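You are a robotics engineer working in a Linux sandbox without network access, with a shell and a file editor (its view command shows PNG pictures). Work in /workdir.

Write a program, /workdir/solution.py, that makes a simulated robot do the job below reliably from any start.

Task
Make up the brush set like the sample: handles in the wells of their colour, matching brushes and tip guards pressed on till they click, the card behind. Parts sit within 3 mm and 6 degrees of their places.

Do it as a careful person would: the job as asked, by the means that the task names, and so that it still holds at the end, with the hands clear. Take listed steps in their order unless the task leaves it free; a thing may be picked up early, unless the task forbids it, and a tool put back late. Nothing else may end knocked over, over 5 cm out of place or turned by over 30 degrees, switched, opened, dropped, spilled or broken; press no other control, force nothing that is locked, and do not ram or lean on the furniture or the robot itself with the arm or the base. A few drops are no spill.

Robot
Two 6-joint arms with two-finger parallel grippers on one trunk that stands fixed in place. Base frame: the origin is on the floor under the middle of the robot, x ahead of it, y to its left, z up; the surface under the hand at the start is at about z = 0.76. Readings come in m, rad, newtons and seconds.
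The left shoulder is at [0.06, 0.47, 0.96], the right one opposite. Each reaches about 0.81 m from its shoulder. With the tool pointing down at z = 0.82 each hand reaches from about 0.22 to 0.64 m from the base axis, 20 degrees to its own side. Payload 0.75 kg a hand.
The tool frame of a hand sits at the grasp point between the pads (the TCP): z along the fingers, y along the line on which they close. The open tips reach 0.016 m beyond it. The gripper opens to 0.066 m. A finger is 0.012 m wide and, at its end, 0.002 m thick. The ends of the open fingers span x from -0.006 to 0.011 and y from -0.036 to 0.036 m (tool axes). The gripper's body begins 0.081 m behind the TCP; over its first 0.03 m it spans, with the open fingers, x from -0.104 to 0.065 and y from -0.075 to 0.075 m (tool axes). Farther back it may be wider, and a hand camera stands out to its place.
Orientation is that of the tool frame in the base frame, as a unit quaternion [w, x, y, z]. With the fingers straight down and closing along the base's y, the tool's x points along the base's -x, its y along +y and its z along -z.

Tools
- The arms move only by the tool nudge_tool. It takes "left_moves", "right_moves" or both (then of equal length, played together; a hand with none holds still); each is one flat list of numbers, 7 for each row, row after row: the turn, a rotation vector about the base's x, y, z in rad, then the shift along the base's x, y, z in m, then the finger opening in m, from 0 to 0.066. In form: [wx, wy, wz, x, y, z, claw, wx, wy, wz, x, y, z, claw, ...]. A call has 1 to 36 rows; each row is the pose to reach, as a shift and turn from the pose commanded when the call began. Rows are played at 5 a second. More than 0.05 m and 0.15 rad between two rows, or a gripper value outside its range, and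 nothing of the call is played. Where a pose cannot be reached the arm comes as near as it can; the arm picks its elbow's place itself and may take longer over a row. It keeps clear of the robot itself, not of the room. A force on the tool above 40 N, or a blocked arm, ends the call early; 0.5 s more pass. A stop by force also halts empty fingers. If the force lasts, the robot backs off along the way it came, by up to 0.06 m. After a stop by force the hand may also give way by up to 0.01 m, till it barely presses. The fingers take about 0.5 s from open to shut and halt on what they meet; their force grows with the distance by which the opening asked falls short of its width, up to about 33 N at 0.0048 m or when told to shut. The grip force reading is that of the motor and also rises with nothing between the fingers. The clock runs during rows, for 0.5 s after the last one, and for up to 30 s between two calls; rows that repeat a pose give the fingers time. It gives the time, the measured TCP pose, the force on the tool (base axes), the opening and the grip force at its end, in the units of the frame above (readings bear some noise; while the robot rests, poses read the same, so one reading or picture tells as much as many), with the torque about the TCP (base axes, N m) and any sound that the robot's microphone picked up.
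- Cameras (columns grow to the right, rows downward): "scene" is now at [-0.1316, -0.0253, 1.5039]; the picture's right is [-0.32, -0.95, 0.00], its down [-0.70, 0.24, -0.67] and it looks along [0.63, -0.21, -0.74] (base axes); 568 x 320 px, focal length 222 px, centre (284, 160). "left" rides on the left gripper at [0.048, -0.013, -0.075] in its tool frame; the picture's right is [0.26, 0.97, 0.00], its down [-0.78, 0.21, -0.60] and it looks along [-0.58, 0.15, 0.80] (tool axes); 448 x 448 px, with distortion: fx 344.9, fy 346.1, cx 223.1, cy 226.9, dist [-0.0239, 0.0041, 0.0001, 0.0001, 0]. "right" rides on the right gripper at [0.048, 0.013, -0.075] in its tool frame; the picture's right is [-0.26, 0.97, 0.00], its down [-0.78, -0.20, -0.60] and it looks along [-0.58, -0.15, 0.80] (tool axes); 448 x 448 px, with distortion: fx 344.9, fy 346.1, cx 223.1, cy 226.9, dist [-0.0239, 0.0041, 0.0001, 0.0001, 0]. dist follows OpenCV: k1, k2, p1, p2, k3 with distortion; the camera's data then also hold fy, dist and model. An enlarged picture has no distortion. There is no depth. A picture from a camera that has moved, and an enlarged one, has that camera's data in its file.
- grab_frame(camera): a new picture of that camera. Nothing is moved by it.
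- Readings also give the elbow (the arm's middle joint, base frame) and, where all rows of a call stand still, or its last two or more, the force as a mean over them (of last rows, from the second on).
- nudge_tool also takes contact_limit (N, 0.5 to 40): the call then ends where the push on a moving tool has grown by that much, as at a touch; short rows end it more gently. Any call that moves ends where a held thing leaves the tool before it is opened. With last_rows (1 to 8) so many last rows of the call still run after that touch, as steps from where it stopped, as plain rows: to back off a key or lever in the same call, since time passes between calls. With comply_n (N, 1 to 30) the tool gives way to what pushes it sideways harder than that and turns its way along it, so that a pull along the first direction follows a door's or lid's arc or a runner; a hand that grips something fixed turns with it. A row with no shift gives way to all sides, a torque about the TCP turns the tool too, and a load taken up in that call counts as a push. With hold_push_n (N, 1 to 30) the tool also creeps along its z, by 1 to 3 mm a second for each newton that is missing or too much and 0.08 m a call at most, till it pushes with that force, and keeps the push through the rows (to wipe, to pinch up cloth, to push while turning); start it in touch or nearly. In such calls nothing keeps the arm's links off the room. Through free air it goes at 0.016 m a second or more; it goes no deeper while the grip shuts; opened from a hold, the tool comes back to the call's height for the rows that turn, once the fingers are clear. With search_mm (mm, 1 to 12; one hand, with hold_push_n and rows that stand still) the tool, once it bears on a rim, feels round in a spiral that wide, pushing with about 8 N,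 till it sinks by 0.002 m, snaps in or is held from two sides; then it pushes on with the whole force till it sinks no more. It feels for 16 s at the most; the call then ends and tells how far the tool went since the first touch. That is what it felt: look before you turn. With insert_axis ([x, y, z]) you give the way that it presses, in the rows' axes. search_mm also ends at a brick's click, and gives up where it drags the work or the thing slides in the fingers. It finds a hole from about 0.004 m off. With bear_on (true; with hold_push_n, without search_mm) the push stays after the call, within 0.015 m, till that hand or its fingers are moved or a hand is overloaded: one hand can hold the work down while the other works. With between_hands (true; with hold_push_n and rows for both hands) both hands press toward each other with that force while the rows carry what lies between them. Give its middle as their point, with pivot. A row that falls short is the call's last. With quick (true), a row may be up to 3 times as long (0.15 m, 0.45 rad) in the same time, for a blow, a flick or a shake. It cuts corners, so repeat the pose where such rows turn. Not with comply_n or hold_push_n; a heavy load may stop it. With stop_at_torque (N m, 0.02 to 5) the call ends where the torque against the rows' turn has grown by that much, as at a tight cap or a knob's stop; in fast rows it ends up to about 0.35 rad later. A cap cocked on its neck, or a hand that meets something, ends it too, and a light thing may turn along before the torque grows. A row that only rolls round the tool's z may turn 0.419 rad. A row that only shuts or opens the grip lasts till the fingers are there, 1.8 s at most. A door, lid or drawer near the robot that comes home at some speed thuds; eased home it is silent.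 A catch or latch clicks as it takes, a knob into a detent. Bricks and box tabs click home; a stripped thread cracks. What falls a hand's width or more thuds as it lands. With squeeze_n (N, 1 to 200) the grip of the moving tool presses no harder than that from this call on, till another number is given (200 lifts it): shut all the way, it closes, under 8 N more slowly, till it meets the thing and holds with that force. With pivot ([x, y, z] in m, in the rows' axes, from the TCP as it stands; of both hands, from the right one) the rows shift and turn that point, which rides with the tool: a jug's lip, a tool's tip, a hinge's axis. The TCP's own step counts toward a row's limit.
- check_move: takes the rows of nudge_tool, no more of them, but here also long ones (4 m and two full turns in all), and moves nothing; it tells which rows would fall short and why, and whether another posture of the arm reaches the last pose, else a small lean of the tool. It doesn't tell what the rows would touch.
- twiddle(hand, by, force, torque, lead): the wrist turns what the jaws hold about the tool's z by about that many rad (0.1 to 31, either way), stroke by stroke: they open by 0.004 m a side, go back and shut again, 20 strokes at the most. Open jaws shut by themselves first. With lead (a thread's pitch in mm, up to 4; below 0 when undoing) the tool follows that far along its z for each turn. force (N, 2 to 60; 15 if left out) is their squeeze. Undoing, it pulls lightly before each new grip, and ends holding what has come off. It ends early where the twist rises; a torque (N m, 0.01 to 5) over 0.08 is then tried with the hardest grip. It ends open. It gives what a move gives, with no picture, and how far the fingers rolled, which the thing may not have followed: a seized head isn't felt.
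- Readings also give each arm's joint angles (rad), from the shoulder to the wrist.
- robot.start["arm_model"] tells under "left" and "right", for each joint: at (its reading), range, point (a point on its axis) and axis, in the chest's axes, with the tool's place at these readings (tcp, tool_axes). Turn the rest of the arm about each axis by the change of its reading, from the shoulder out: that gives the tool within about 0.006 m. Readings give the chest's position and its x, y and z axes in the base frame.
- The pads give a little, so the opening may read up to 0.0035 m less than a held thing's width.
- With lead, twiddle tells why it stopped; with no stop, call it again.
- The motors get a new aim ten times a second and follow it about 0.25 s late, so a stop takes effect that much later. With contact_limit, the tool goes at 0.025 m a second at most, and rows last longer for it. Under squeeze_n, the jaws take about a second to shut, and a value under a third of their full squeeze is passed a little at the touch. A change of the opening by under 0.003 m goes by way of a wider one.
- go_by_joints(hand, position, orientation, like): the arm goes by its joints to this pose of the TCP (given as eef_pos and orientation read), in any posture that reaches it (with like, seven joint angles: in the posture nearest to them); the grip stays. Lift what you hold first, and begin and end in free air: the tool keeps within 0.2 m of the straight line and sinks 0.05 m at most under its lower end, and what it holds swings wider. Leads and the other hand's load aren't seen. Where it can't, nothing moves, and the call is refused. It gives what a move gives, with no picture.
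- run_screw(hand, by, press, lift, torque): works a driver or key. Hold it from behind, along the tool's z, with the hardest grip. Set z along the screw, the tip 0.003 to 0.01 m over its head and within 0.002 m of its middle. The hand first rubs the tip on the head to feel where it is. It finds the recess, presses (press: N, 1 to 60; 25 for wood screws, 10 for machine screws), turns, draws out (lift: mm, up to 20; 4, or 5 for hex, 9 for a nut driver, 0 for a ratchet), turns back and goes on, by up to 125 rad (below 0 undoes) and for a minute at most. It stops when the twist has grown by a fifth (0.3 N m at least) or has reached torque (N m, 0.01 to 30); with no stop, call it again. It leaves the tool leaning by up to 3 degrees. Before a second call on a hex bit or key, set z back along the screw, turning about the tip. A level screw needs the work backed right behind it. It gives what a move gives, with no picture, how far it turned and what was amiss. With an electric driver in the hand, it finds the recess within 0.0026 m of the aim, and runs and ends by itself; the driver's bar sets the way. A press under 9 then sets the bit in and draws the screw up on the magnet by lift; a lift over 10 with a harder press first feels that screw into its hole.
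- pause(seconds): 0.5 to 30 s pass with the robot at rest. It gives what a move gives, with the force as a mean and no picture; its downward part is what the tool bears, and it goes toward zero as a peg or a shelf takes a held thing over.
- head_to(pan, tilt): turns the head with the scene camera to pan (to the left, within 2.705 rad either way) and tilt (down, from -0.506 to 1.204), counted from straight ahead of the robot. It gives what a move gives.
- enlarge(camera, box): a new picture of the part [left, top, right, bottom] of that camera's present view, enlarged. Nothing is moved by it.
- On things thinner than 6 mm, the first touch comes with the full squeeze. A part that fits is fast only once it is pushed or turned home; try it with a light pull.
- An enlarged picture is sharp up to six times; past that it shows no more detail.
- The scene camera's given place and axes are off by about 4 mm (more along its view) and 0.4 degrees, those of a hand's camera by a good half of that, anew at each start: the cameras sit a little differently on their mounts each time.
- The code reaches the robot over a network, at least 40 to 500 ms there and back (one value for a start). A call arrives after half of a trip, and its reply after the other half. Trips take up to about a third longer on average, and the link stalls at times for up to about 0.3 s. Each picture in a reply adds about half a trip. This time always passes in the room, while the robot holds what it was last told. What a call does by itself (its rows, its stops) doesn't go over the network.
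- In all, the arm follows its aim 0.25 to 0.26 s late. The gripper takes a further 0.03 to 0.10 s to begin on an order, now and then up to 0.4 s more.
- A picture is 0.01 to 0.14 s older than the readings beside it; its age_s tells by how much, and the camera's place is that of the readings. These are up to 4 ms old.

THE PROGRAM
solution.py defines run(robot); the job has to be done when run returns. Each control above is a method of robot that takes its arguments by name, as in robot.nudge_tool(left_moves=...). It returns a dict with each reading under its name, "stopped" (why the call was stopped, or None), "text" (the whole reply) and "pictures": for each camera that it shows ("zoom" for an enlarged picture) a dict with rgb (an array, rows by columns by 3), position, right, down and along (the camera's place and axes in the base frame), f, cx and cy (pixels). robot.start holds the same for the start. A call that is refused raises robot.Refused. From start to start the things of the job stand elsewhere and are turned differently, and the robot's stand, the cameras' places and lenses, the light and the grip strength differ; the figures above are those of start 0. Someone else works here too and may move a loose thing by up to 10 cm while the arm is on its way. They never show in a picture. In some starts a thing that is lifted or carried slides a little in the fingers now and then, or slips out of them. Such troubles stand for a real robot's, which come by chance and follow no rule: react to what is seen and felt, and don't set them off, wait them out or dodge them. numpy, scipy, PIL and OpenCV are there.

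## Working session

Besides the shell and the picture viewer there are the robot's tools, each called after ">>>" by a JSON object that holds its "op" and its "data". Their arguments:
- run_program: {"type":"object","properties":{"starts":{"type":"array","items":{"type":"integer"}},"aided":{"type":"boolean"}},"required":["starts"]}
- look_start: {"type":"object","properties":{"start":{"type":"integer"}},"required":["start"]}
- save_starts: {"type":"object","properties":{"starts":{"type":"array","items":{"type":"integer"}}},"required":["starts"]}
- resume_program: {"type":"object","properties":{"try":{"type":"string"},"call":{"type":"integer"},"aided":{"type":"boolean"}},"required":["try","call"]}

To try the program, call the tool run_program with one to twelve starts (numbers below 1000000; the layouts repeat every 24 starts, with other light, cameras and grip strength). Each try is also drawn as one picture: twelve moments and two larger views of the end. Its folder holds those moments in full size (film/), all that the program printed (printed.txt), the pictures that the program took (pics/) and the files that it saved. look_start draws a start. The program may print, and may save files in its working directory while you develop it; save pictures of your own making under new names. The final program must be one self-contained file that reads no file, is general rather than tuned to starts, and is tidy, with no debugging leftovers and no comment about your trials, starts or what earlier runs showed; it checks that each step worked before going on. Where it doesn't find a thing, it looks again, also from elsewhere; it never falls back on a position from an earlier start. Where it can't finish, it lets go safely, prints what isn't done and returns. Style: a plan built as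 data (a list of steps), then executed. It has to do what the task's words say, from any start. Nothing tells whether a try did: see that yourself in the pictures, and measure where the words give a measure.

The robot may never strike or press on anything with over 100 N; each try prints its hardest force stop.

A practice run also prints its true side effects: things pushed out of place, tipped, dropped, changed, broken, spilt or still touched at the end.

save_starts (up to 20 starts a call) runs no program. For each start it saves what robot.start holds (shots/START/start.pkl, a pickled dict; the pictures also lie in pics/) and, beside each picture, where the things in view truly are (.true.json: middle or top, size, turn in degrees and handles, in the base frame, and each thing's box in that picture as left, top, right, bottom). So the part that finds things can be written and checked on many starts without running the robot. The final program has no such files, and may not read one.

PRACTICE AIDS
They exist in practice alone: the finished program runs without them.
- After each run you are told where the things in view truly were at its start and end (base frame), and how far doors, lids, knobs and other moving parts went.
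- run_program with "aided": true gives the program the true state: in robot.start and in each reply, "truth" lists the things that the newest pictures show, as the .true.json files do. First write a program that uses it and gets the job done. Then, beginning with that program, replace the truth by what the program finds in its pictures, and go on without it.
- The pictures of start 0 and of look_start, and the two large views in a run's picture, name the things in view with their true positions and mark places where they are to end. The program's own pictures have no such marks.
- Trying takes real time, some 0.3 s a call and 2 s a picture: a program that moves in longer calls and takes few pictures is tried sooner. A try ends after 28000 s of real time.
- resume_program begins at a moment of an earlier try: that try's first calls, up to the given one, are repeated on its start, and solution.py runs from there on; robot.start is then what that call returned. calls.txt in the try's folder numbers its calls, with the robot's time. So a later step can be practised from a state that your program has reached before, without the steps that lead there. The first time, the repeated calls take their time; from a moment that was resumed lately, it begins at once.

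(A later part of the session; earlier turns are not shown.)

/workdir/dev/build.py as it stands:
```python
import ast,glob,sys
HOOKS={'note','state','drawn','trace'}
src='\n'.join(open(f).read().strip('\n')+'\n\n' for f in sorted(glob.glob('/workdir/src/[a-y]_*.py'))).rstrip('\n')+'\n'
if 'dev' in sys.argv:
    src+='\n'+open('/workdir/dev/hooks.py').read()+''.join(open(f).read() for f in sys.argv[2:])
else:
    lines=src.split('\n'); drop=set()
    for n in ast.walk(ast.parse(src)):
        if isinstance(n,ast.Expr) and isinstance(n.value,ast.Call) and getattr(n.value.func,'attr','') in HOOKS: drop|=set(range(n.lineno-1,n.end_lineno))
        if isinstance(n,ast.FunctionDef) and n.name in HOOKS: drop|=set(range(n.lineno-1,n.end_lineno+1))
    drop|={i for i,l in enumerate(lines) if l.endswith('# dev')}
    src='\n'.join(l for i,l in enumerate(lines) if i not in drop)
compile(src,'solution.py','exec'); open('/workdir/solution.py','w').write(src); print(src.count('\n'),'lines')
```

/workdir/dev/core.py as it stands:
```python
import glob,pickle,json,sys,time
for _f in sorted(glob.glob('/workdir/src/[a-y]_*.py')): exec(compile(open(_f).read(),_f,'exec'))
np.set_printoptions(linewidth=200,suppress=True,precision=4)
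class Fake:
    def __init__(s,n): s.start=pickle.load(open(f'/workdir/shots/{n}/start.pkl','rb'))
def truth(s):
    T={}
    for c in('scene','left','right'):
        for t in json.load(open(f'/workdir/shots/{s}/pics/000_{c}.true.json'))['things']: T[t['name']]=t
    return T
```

View /workdir/v2.png

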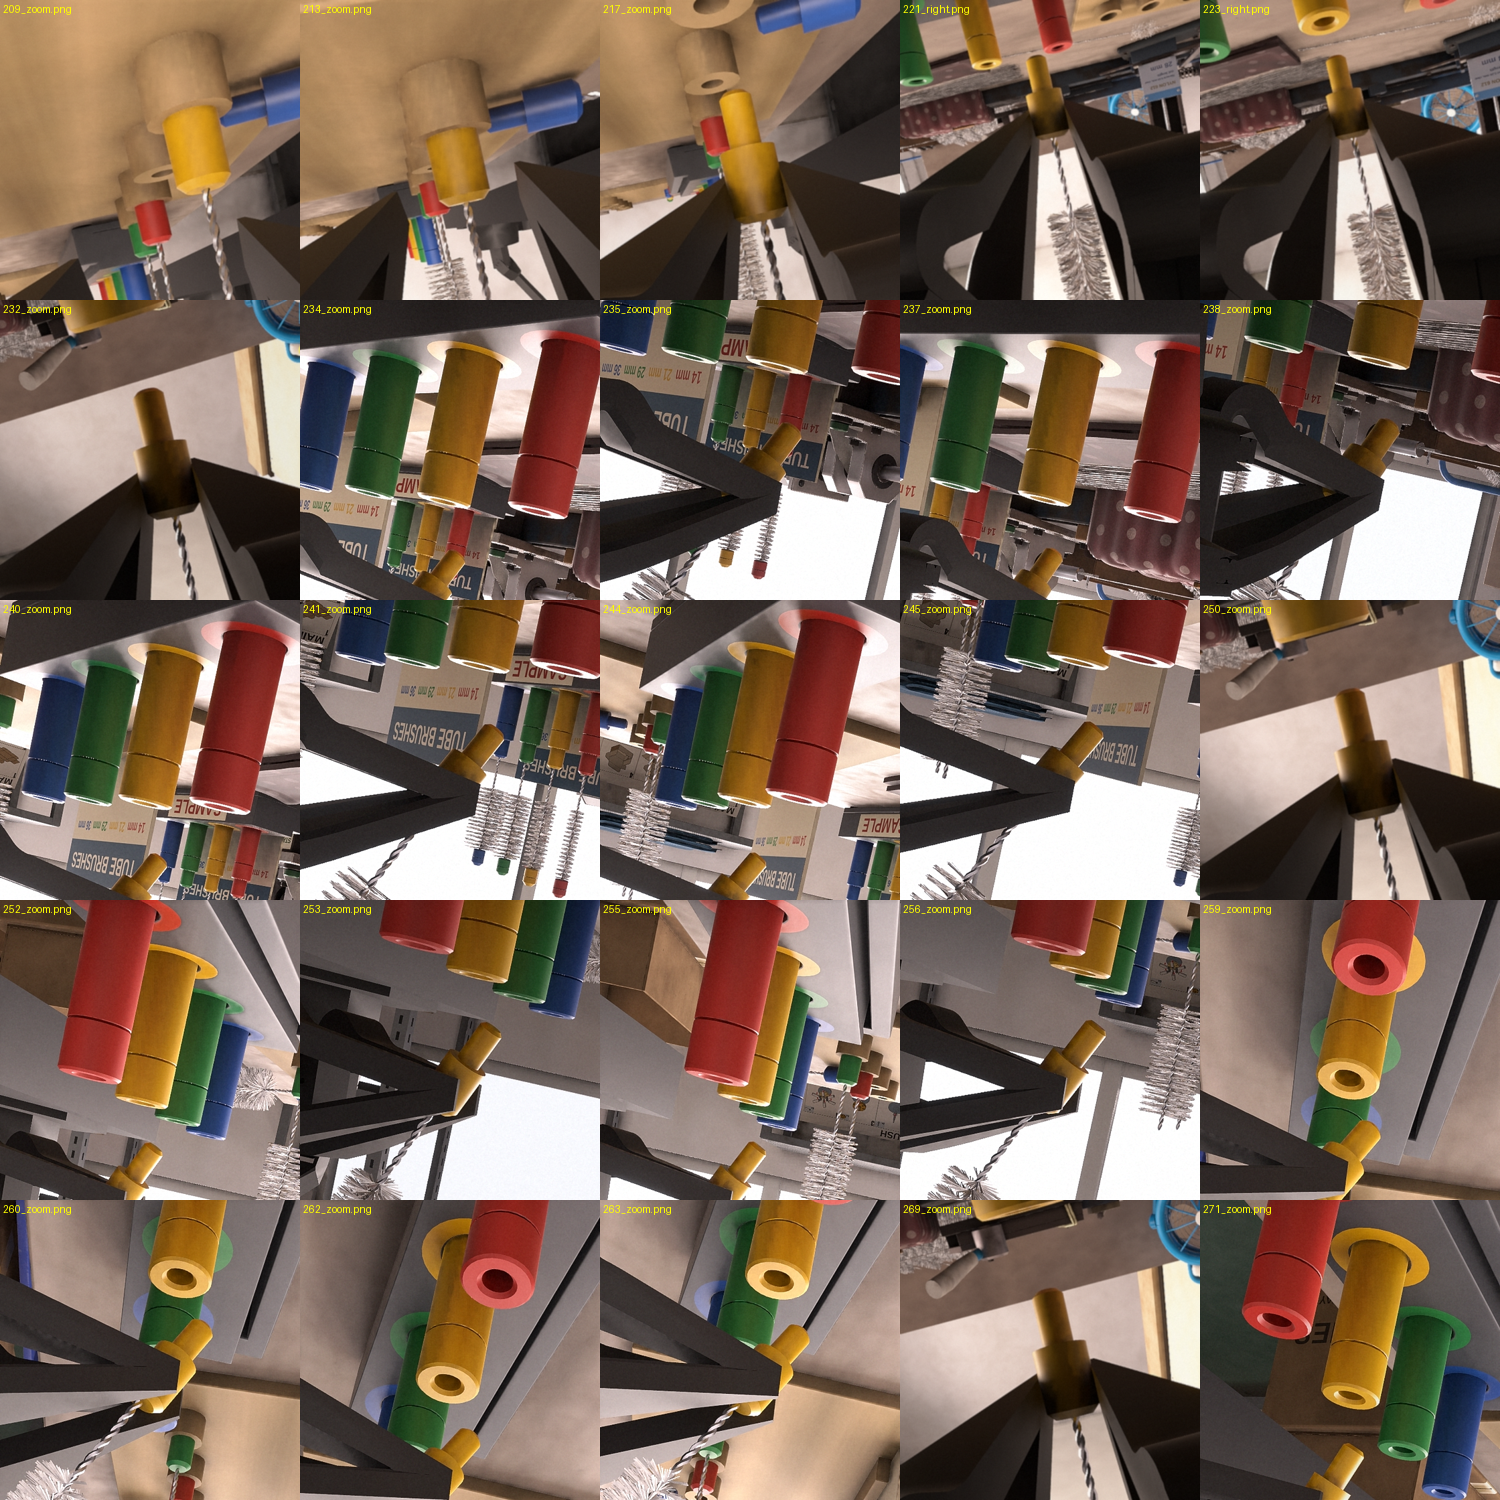

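View /workdir/v.png

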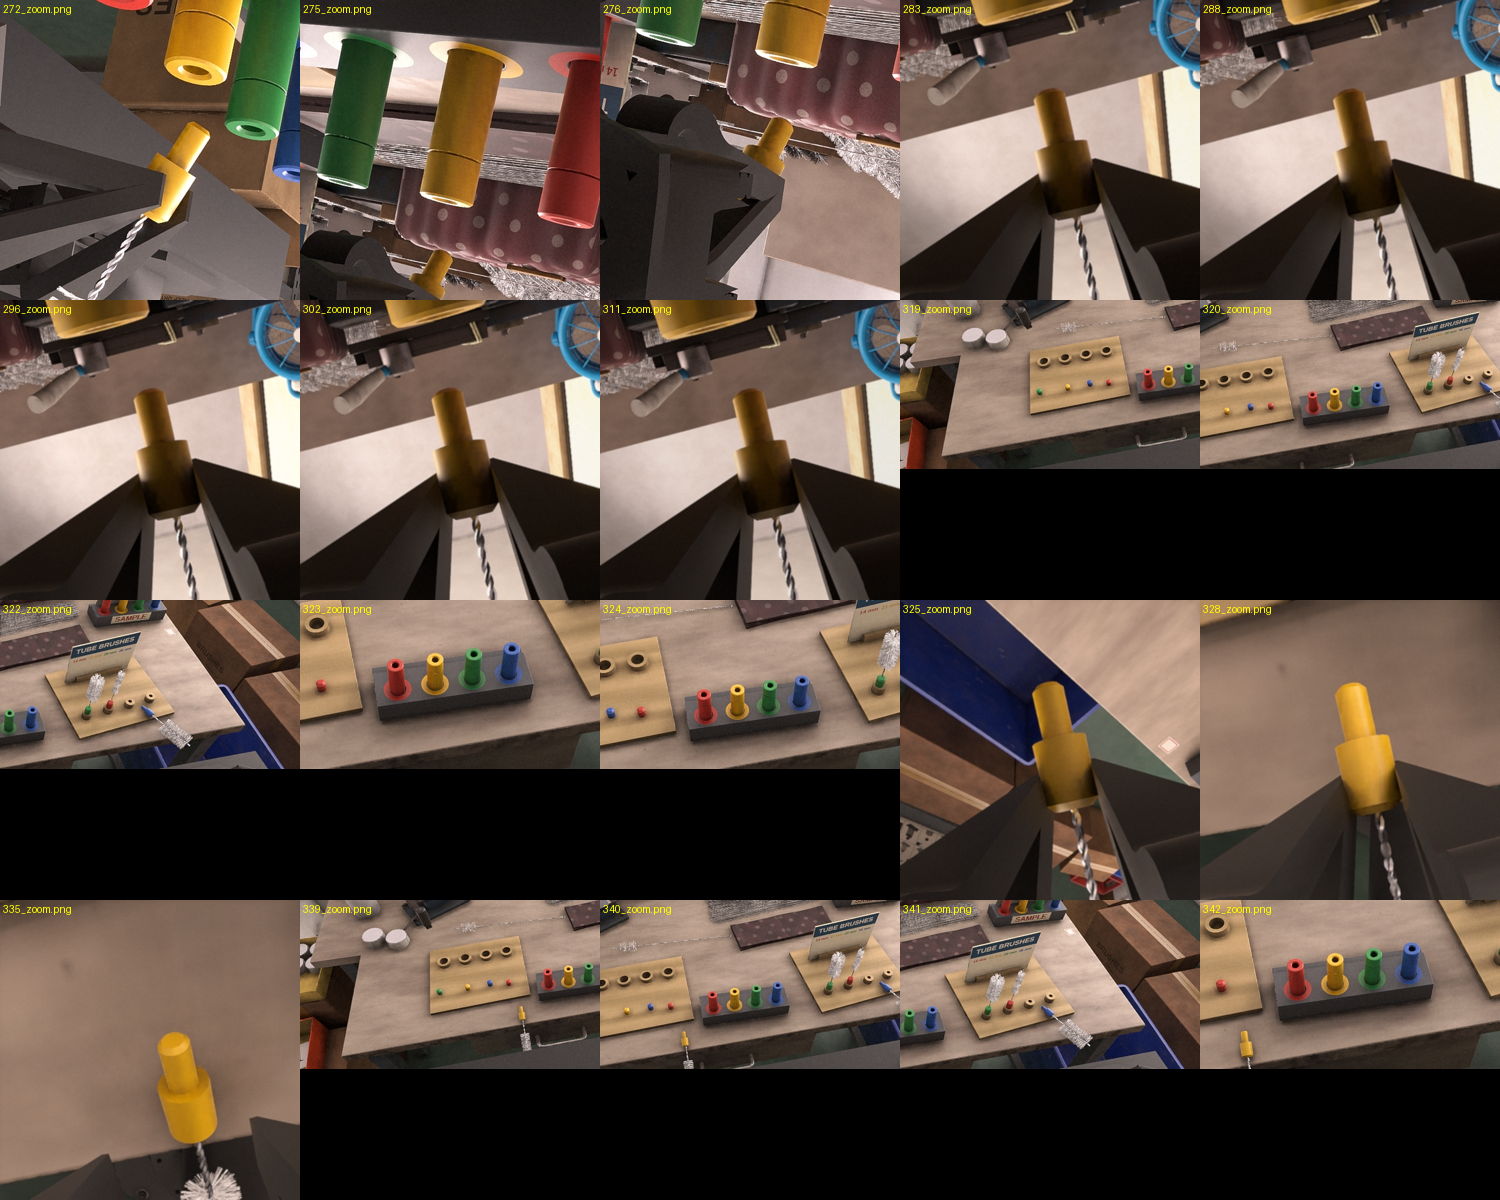

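```bash
cd /workdir && ls runs/024_start101/pics | grep png | tr '\n' ' '; cat runs/024_start101/pics/0*_zoom.json | head -c 600; cat dev/devjob.py; cat dev/tile.py
```

```text
000_left.png 000_right.png 000_scene.png 005_scene.png 006_zoom.png 007_zoom.png 008_zoom.png 009_zoom.png 010_zoom.png 013_right.png 016_right.png 018_right.png 021_right.png 025_left.png 028_left.png 030_left.png 033_left.png 036_zoom.png 037_zoom.png 038_zoom.png 039_zoom.png 042_zoom.png 045_zoom.png 050_zoom.png 052_right.png 055_zoom.png 066_zoom.png 069_zoom.png 073_zoom.png 078_zoom.png 081_right.png 083_zoom.png 097_zoom.png 101_zoom.png 105_zoom.png 109_zoom.png 112_left.png 114_zoom.png 131_zoom.png 134_zoom.png 137_zoom.png 141_zoom.png 144_left.png 146_zoom.png 158_zoom.png 161_zoom.png 162_zoom.png 163_zoom.png 164_zoom.png 165_zoom.png 168_zoom.png 173_zoom.png 177_zoom.png 180_right.png 182_right.png 194_zoom.png 198_zoom.png 203_zoom.png 207_zoom.png 210_right.png 215_zoom.png 216_zoom.png 217_zoom.png 218_zoom.png 220_zoom.png 221_zoom.png 223_right.png 225_right.png 236_zoom.png 238_zoom.png 243_zoom.png 247_zoom.png 249_right.png 255_zoom.png 256_zoom.png 257_zoom.png 258_zoom.png 259_zoom.png 260_zoom.png 262_right.png 267_zoom.png 268_zoom.png 269_zoom.png 270_zoom.png 271_zoom.png 272_zoom.png 274_right.png 292_zoom.png 293_zoom.png 294_zoom.png 295_zoom.png 296_zoom.png 298_zoom.png 304_zoom.png 308_zoom.png 311_right.png 313_right.png 323_zoom.png 325_zoom.png 327_zoom.png 330_zoom.png 335_zoom.png 339_zoom.png 341_right.png 343_right.png 353_zoom.png 358_zoom.png 359_zoom.png 360_zoom.png 361_zoom.png 362_zoom.png 364_zoom.png 367_zoom.png 375_zoom.png 376_zoom.png 377_zoom.png 378_zoom.png 379_zoom.png 381_zoom.png 384_zoom.png 392_zoom.png 393_zoom.png 394_zoom.png 395_zoom.png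 396_zoom.png 398_zoom.png 401_zoom.png 409_zoom.png 410_zoom.png 411_zoom.png 412_zoom.png 413_zoom.png 416_zoom.png 421_zoom.png 425_zoom.png 428_zoom.png 430_zoom.png 431_zoom.png 433_zoom.png 434_zoom.png 444_zoom.png 447_zoom.png 450_zoom.png 452_zoom.png 455_zoom.png 459_zoom.png 462_zoom.png 465_zoom.png 466_zoom.png 468_zoom.png 469_zoom.png 479_zoom.png 482_zoom.png 484_zoom.png 488_zoom.png 491_zoom.png 498_zoom.png 499_zoom.png 500_zoom.png 501_zoom.png 502_zoom.png 505_zoom.png 507_zoom.png 509_zoom.png 514_zoom.png 518_zoom.png 520_zoom.png 522_zoom.png 523_zoom.png 525_zoom.png 526_zoom.png 536_zoom.png 540_zoom.png 542_zoom.png 545_zoom.png 548_zoom.png 555_zoom.png 556_zoom.png 557_zoom.png 558_zoom.png 559_zoom.png 561_zoom.png 564_zoom.png 566_zoom.png 569_zoom.png 576_zoom.png 577_zoom.png 578_zoom.png 579_zoom.png 580_zoom.png 583_zoom.png 585_zoom.png 588_zoom.png 591_zoom.png 599_zoom.png 600_zoom.png 601_zoom.png 602_zoom.png 603_zoom.png 606_zoom.png 608_zoom.png 610_zoom.png 613_zoom.png 617_zoom.png 619_zoom.png 621_zoom.png 622_zoom.png 625_zoom.png 626_zoom.png 637_zoom.png 640_zoom.png 641_zoom.png 642_zoom.png 643_zoom.png 644_zoom.png 646_zoom.png 656_left.png 659_right.png 660_zoom.png 671_right.png 672_zoom.png 683_right.png 684_zoom.png 695_right.png 696_zoom.png 707_zoom.png 712_zoom.png 715_zoom.png 716_zoom.png 717_zoom.png 718_zoom.png {"position": [-0.135, -0.0147, 1.4955], "right": [-0.1999, -0.9798, 0.0], "down": [-0.7962, 0.1624, -0.5828], "along": [0.5711, -0.1165, -0.8126], "f": 673.7, "cx": 516.3, "cy": 154.8, "age_s": 0.048}{"position": [-0.135, -0.0147, 1.4955], "right": [-0.1999, -0.9798, 0.0], "down": [-0.7962, 0.1624, -0.5828], "along": [0.5711, -0.1165, -0.8126], "f": 717.5, "cx": 260.2, "cy": 198.5, "age_s": 0.035}{"position":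 [-0.135, -0.0147, 1.4955], "right": [-0.1999, -0.9798, 0.0], "down": [-0.7962, 0.1624, -0.5828], "along": [0.5711, -0.1165, -0.8126], "f": 761.7, "cx": -19.5, "cy": 245.6, "age_s": 0.045}from core import *
exec(open('/workdir/dev/hooks.py').read().replace('def print(','def print_('))
def loadraw(f):
    d,pose,label=pickle.load(open(f,'rb')); pic=Picture.__new__(Picture); pic.__dict__.update(d)
    pic.rgb=cv2.imdecode(d['rgb'],-1); pic.covered=cv2.imdecode(d['covered'],-1); pic.values=pic.rgb.astype(np.float32); return pic,pose,label
class A(Arm):
    joints=property(lambda s:s.target); pose=property(lambda s:s.forward(s.target)); width=property(lambda s:2*s.held[0].radius-MM if s.held else .066)
def offline(n,upto=()):
    j=BaseJob(Fake(n)); T=truth(n); j.calibrated=True
    for a in j.arms.values(): a.target=PARK; a.__class__=A
    for k,t in T.items():
        if k in NAMES:
            p=j.parts[NAMES[k]]; p.pose=level(*t['centre'][:2],BOARD); p.sunk={'handle':.013,'brush':.015,'guard':0}[p.kind]
    t=T['empty brush stand']; j.stand=level(*t['centre'][:2],STAND_TOP,t['yaw']*DEG)@level(0,-.011,0)
    t=T['header card']; j.card.pose=level(*t['centre'][:2],BOARD,t['yaw']*DEG); j.note_fixtures()
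    for kind in upto:
        for c in COLOURS: p=j.parts[kind,c]; p.pose=j.seat(p); p.fitted=True; p.sunk=HIDDEN_WHEN_FITTED[kind]
    return j
def loadck(f,start=None):
    m=sys.modules['<run_path>']=types.ModuleType('<run_path>'); m.__dict__.update(globals())
    d,st,_=pickle.load(open(f,'rb')); j=BaseJob.__new__(BaseJob); j.__dict__.update(d); j.link=Link(types.SimpleNamespace(start=st))
    for a in j.arms.values(): a.link=j.link; a.__class__=A
    j.note=lambda *w:print(*map(fmt,w)); return j
import sys
from PIL import Image, ImageDraw
def tile(out,files,cols=3,w=600):
    ims=[Image.open(f).convert('RGB') for f in files]
    ims=[i.resize((w,int(i.height*w/i.width)),Image.BICUBIC) for i in ims]
    h=max(i.height for i in ims); rows=(len(ims)+cols-1)//cols
    c=Image.new('RGB',(min(cols,len(ims))*w,rows*h))
    for k,i in enumerate(ims):
        ImageDraw.Draw(i).text((3,3),files[k].split('/')[-1],fill=(255,255,0))
        c.paste(i,((k%cols)*w,(k//cols)*h))
    c.save(out)
if __name__=='__main__':
    tile('/workdir/v.png',sys.argv[3:],int(sys.argv[1]),int(sys.argv[2]))
```

```bash
cd /workdir/runs/024_start101/pics && python3 /workdir/dev/tile.py 5 300 158_zoom.png 161_zoom.png 164_zoom.png 165_zoom.png 180_right.png 182_right.png 194_zoom.png 207_zoom.png 210_right.png 218_zoom.png 221_zoom.png 223_right.png 225_right.png 236_zoom.png 249_right.png 258_zoom.png 262_right.png 270_zoom.png 274_right.png 295_zoom.png 296_zoom.png 298_zoom.png 304_zoom.png 311_right.png 313_right.png && cp /workdir/v.png /workdir/v2.png; python3 /workdir/dev/tile.py 5 300 353_zoom.png 358_zoom.png 362_zoom.png 364_zoom.png 367_zoom.png 375_zoom.png 381_zoom.png 384_zoom.png 392_zoom.png 398_zoom.png 401_zoom.png 409_zoom.png 416_zoom.png 421_zoom.png 425_zoom.png 488_zoom.png 491_zoom.png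 498_zoom.png 505_zoom.png 507_zoom.png 509_zoom.png 514_zoom.png 545_zoom.png 548_zoom.png 555_zoom.png
```

```text
(no output)
```

View /workdir/v2.png

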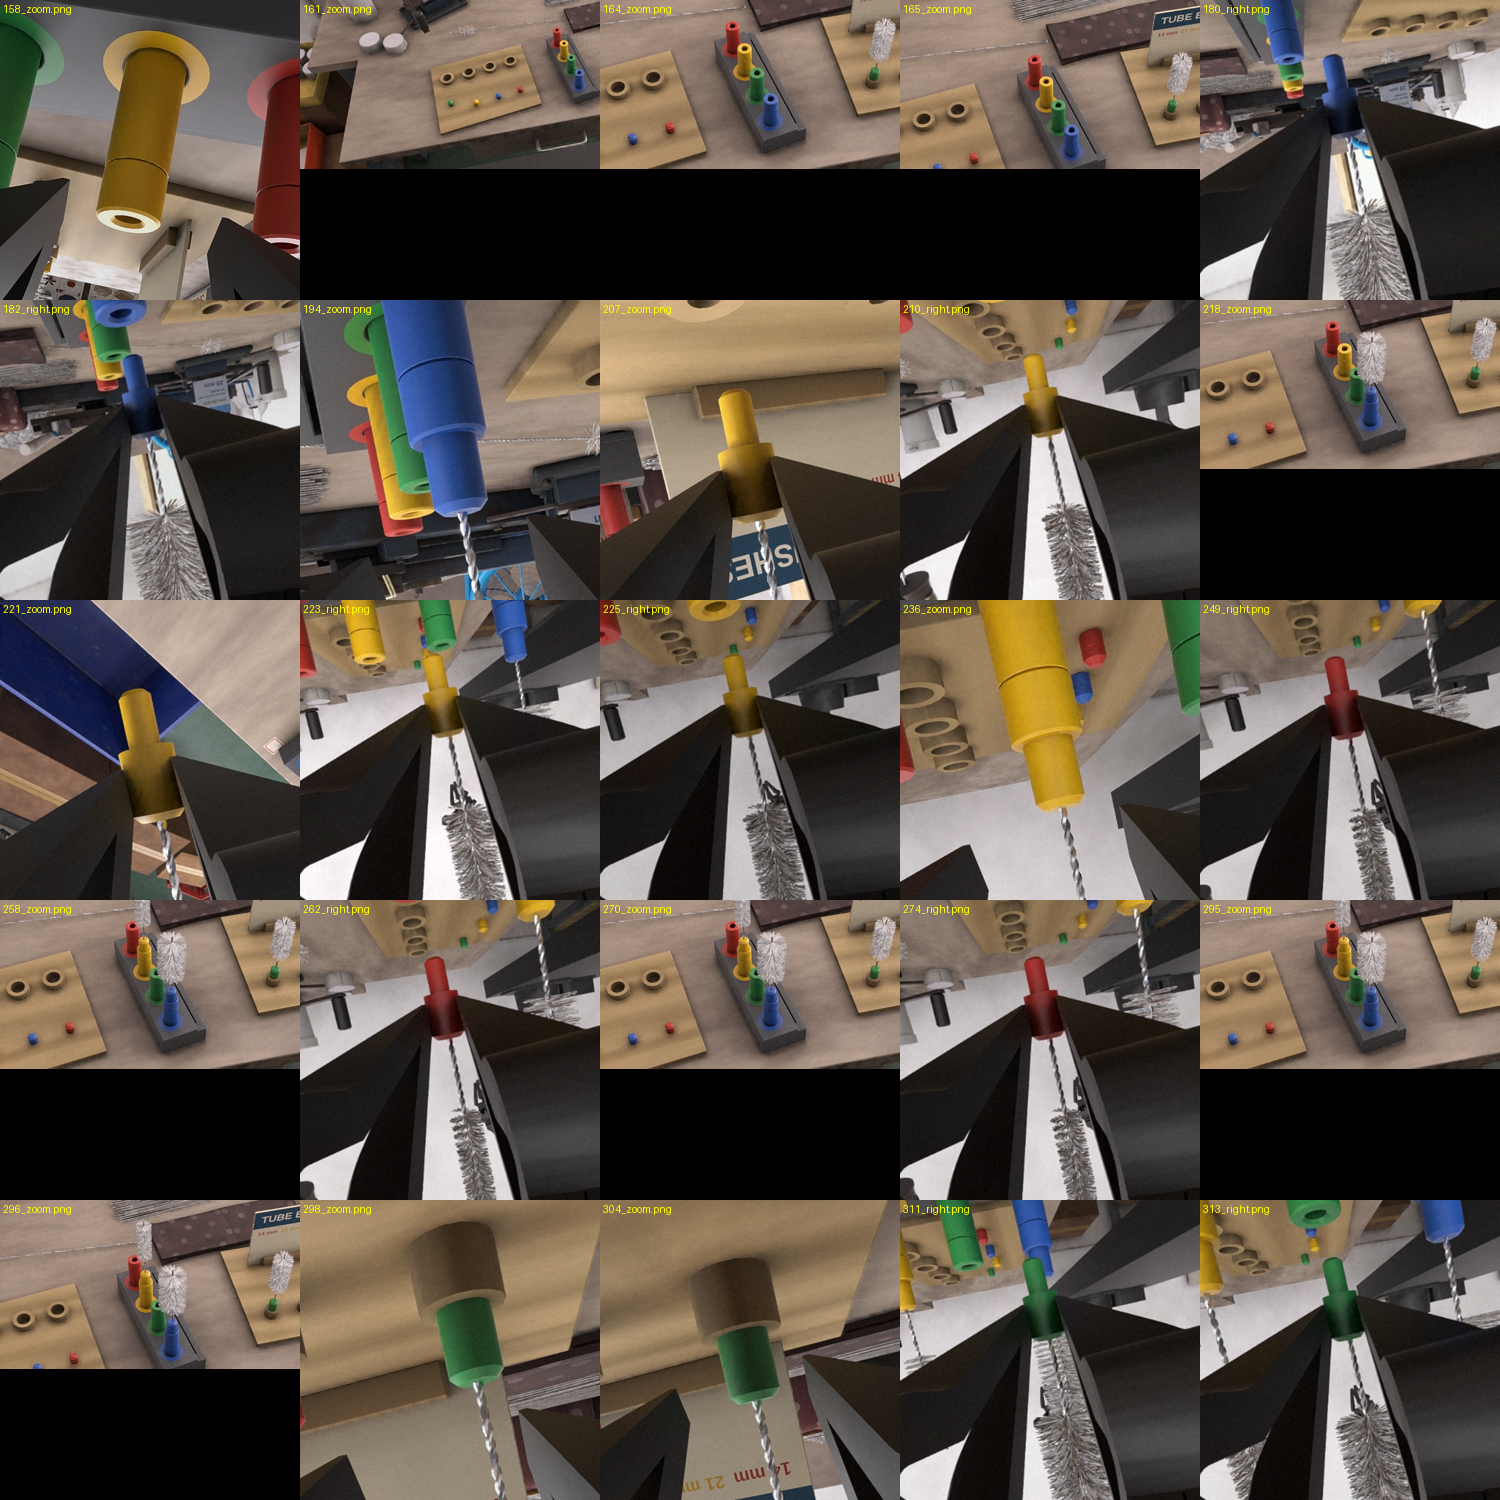

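View /workdir/v.png

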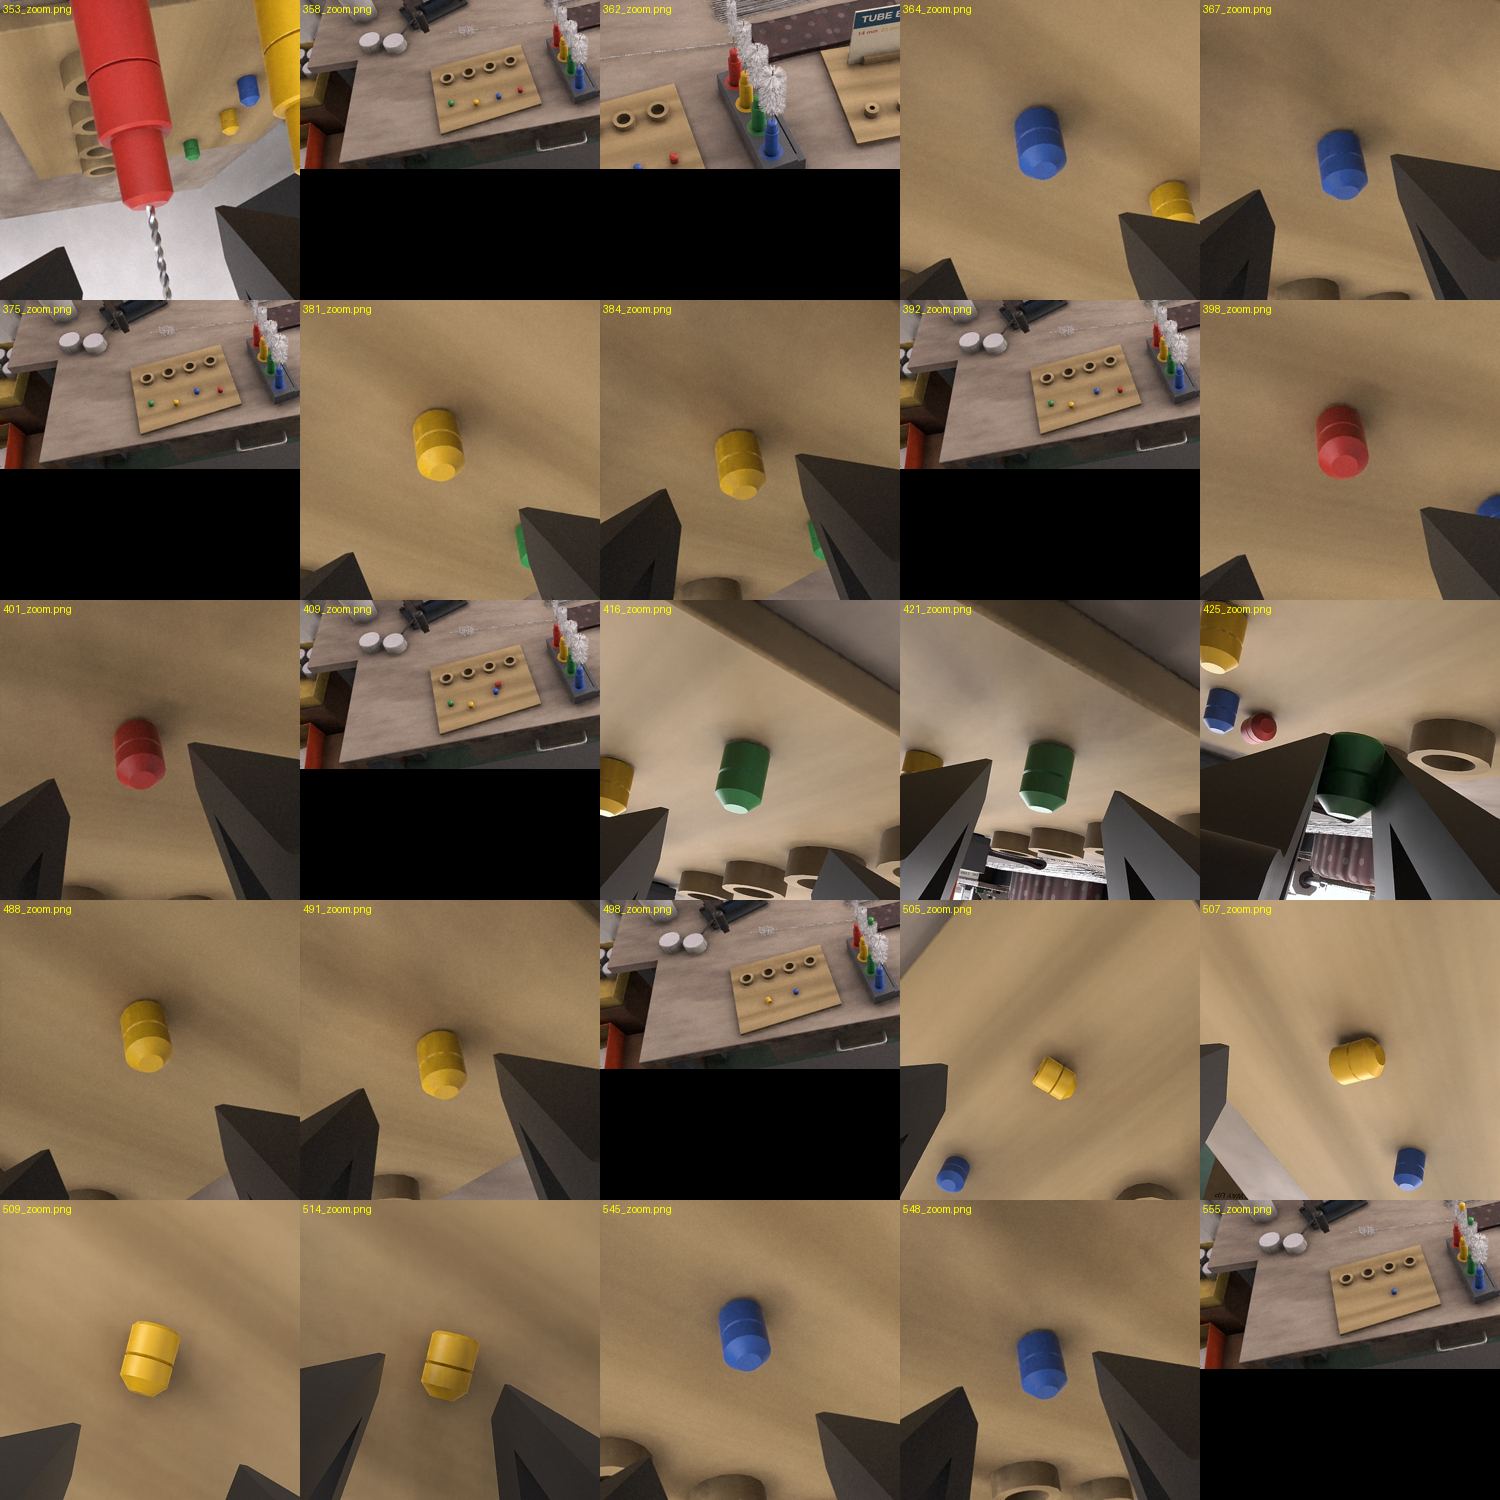

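```bash
cd /workdir && python3 dev/build.py dev
```

```text
2513 lines
```

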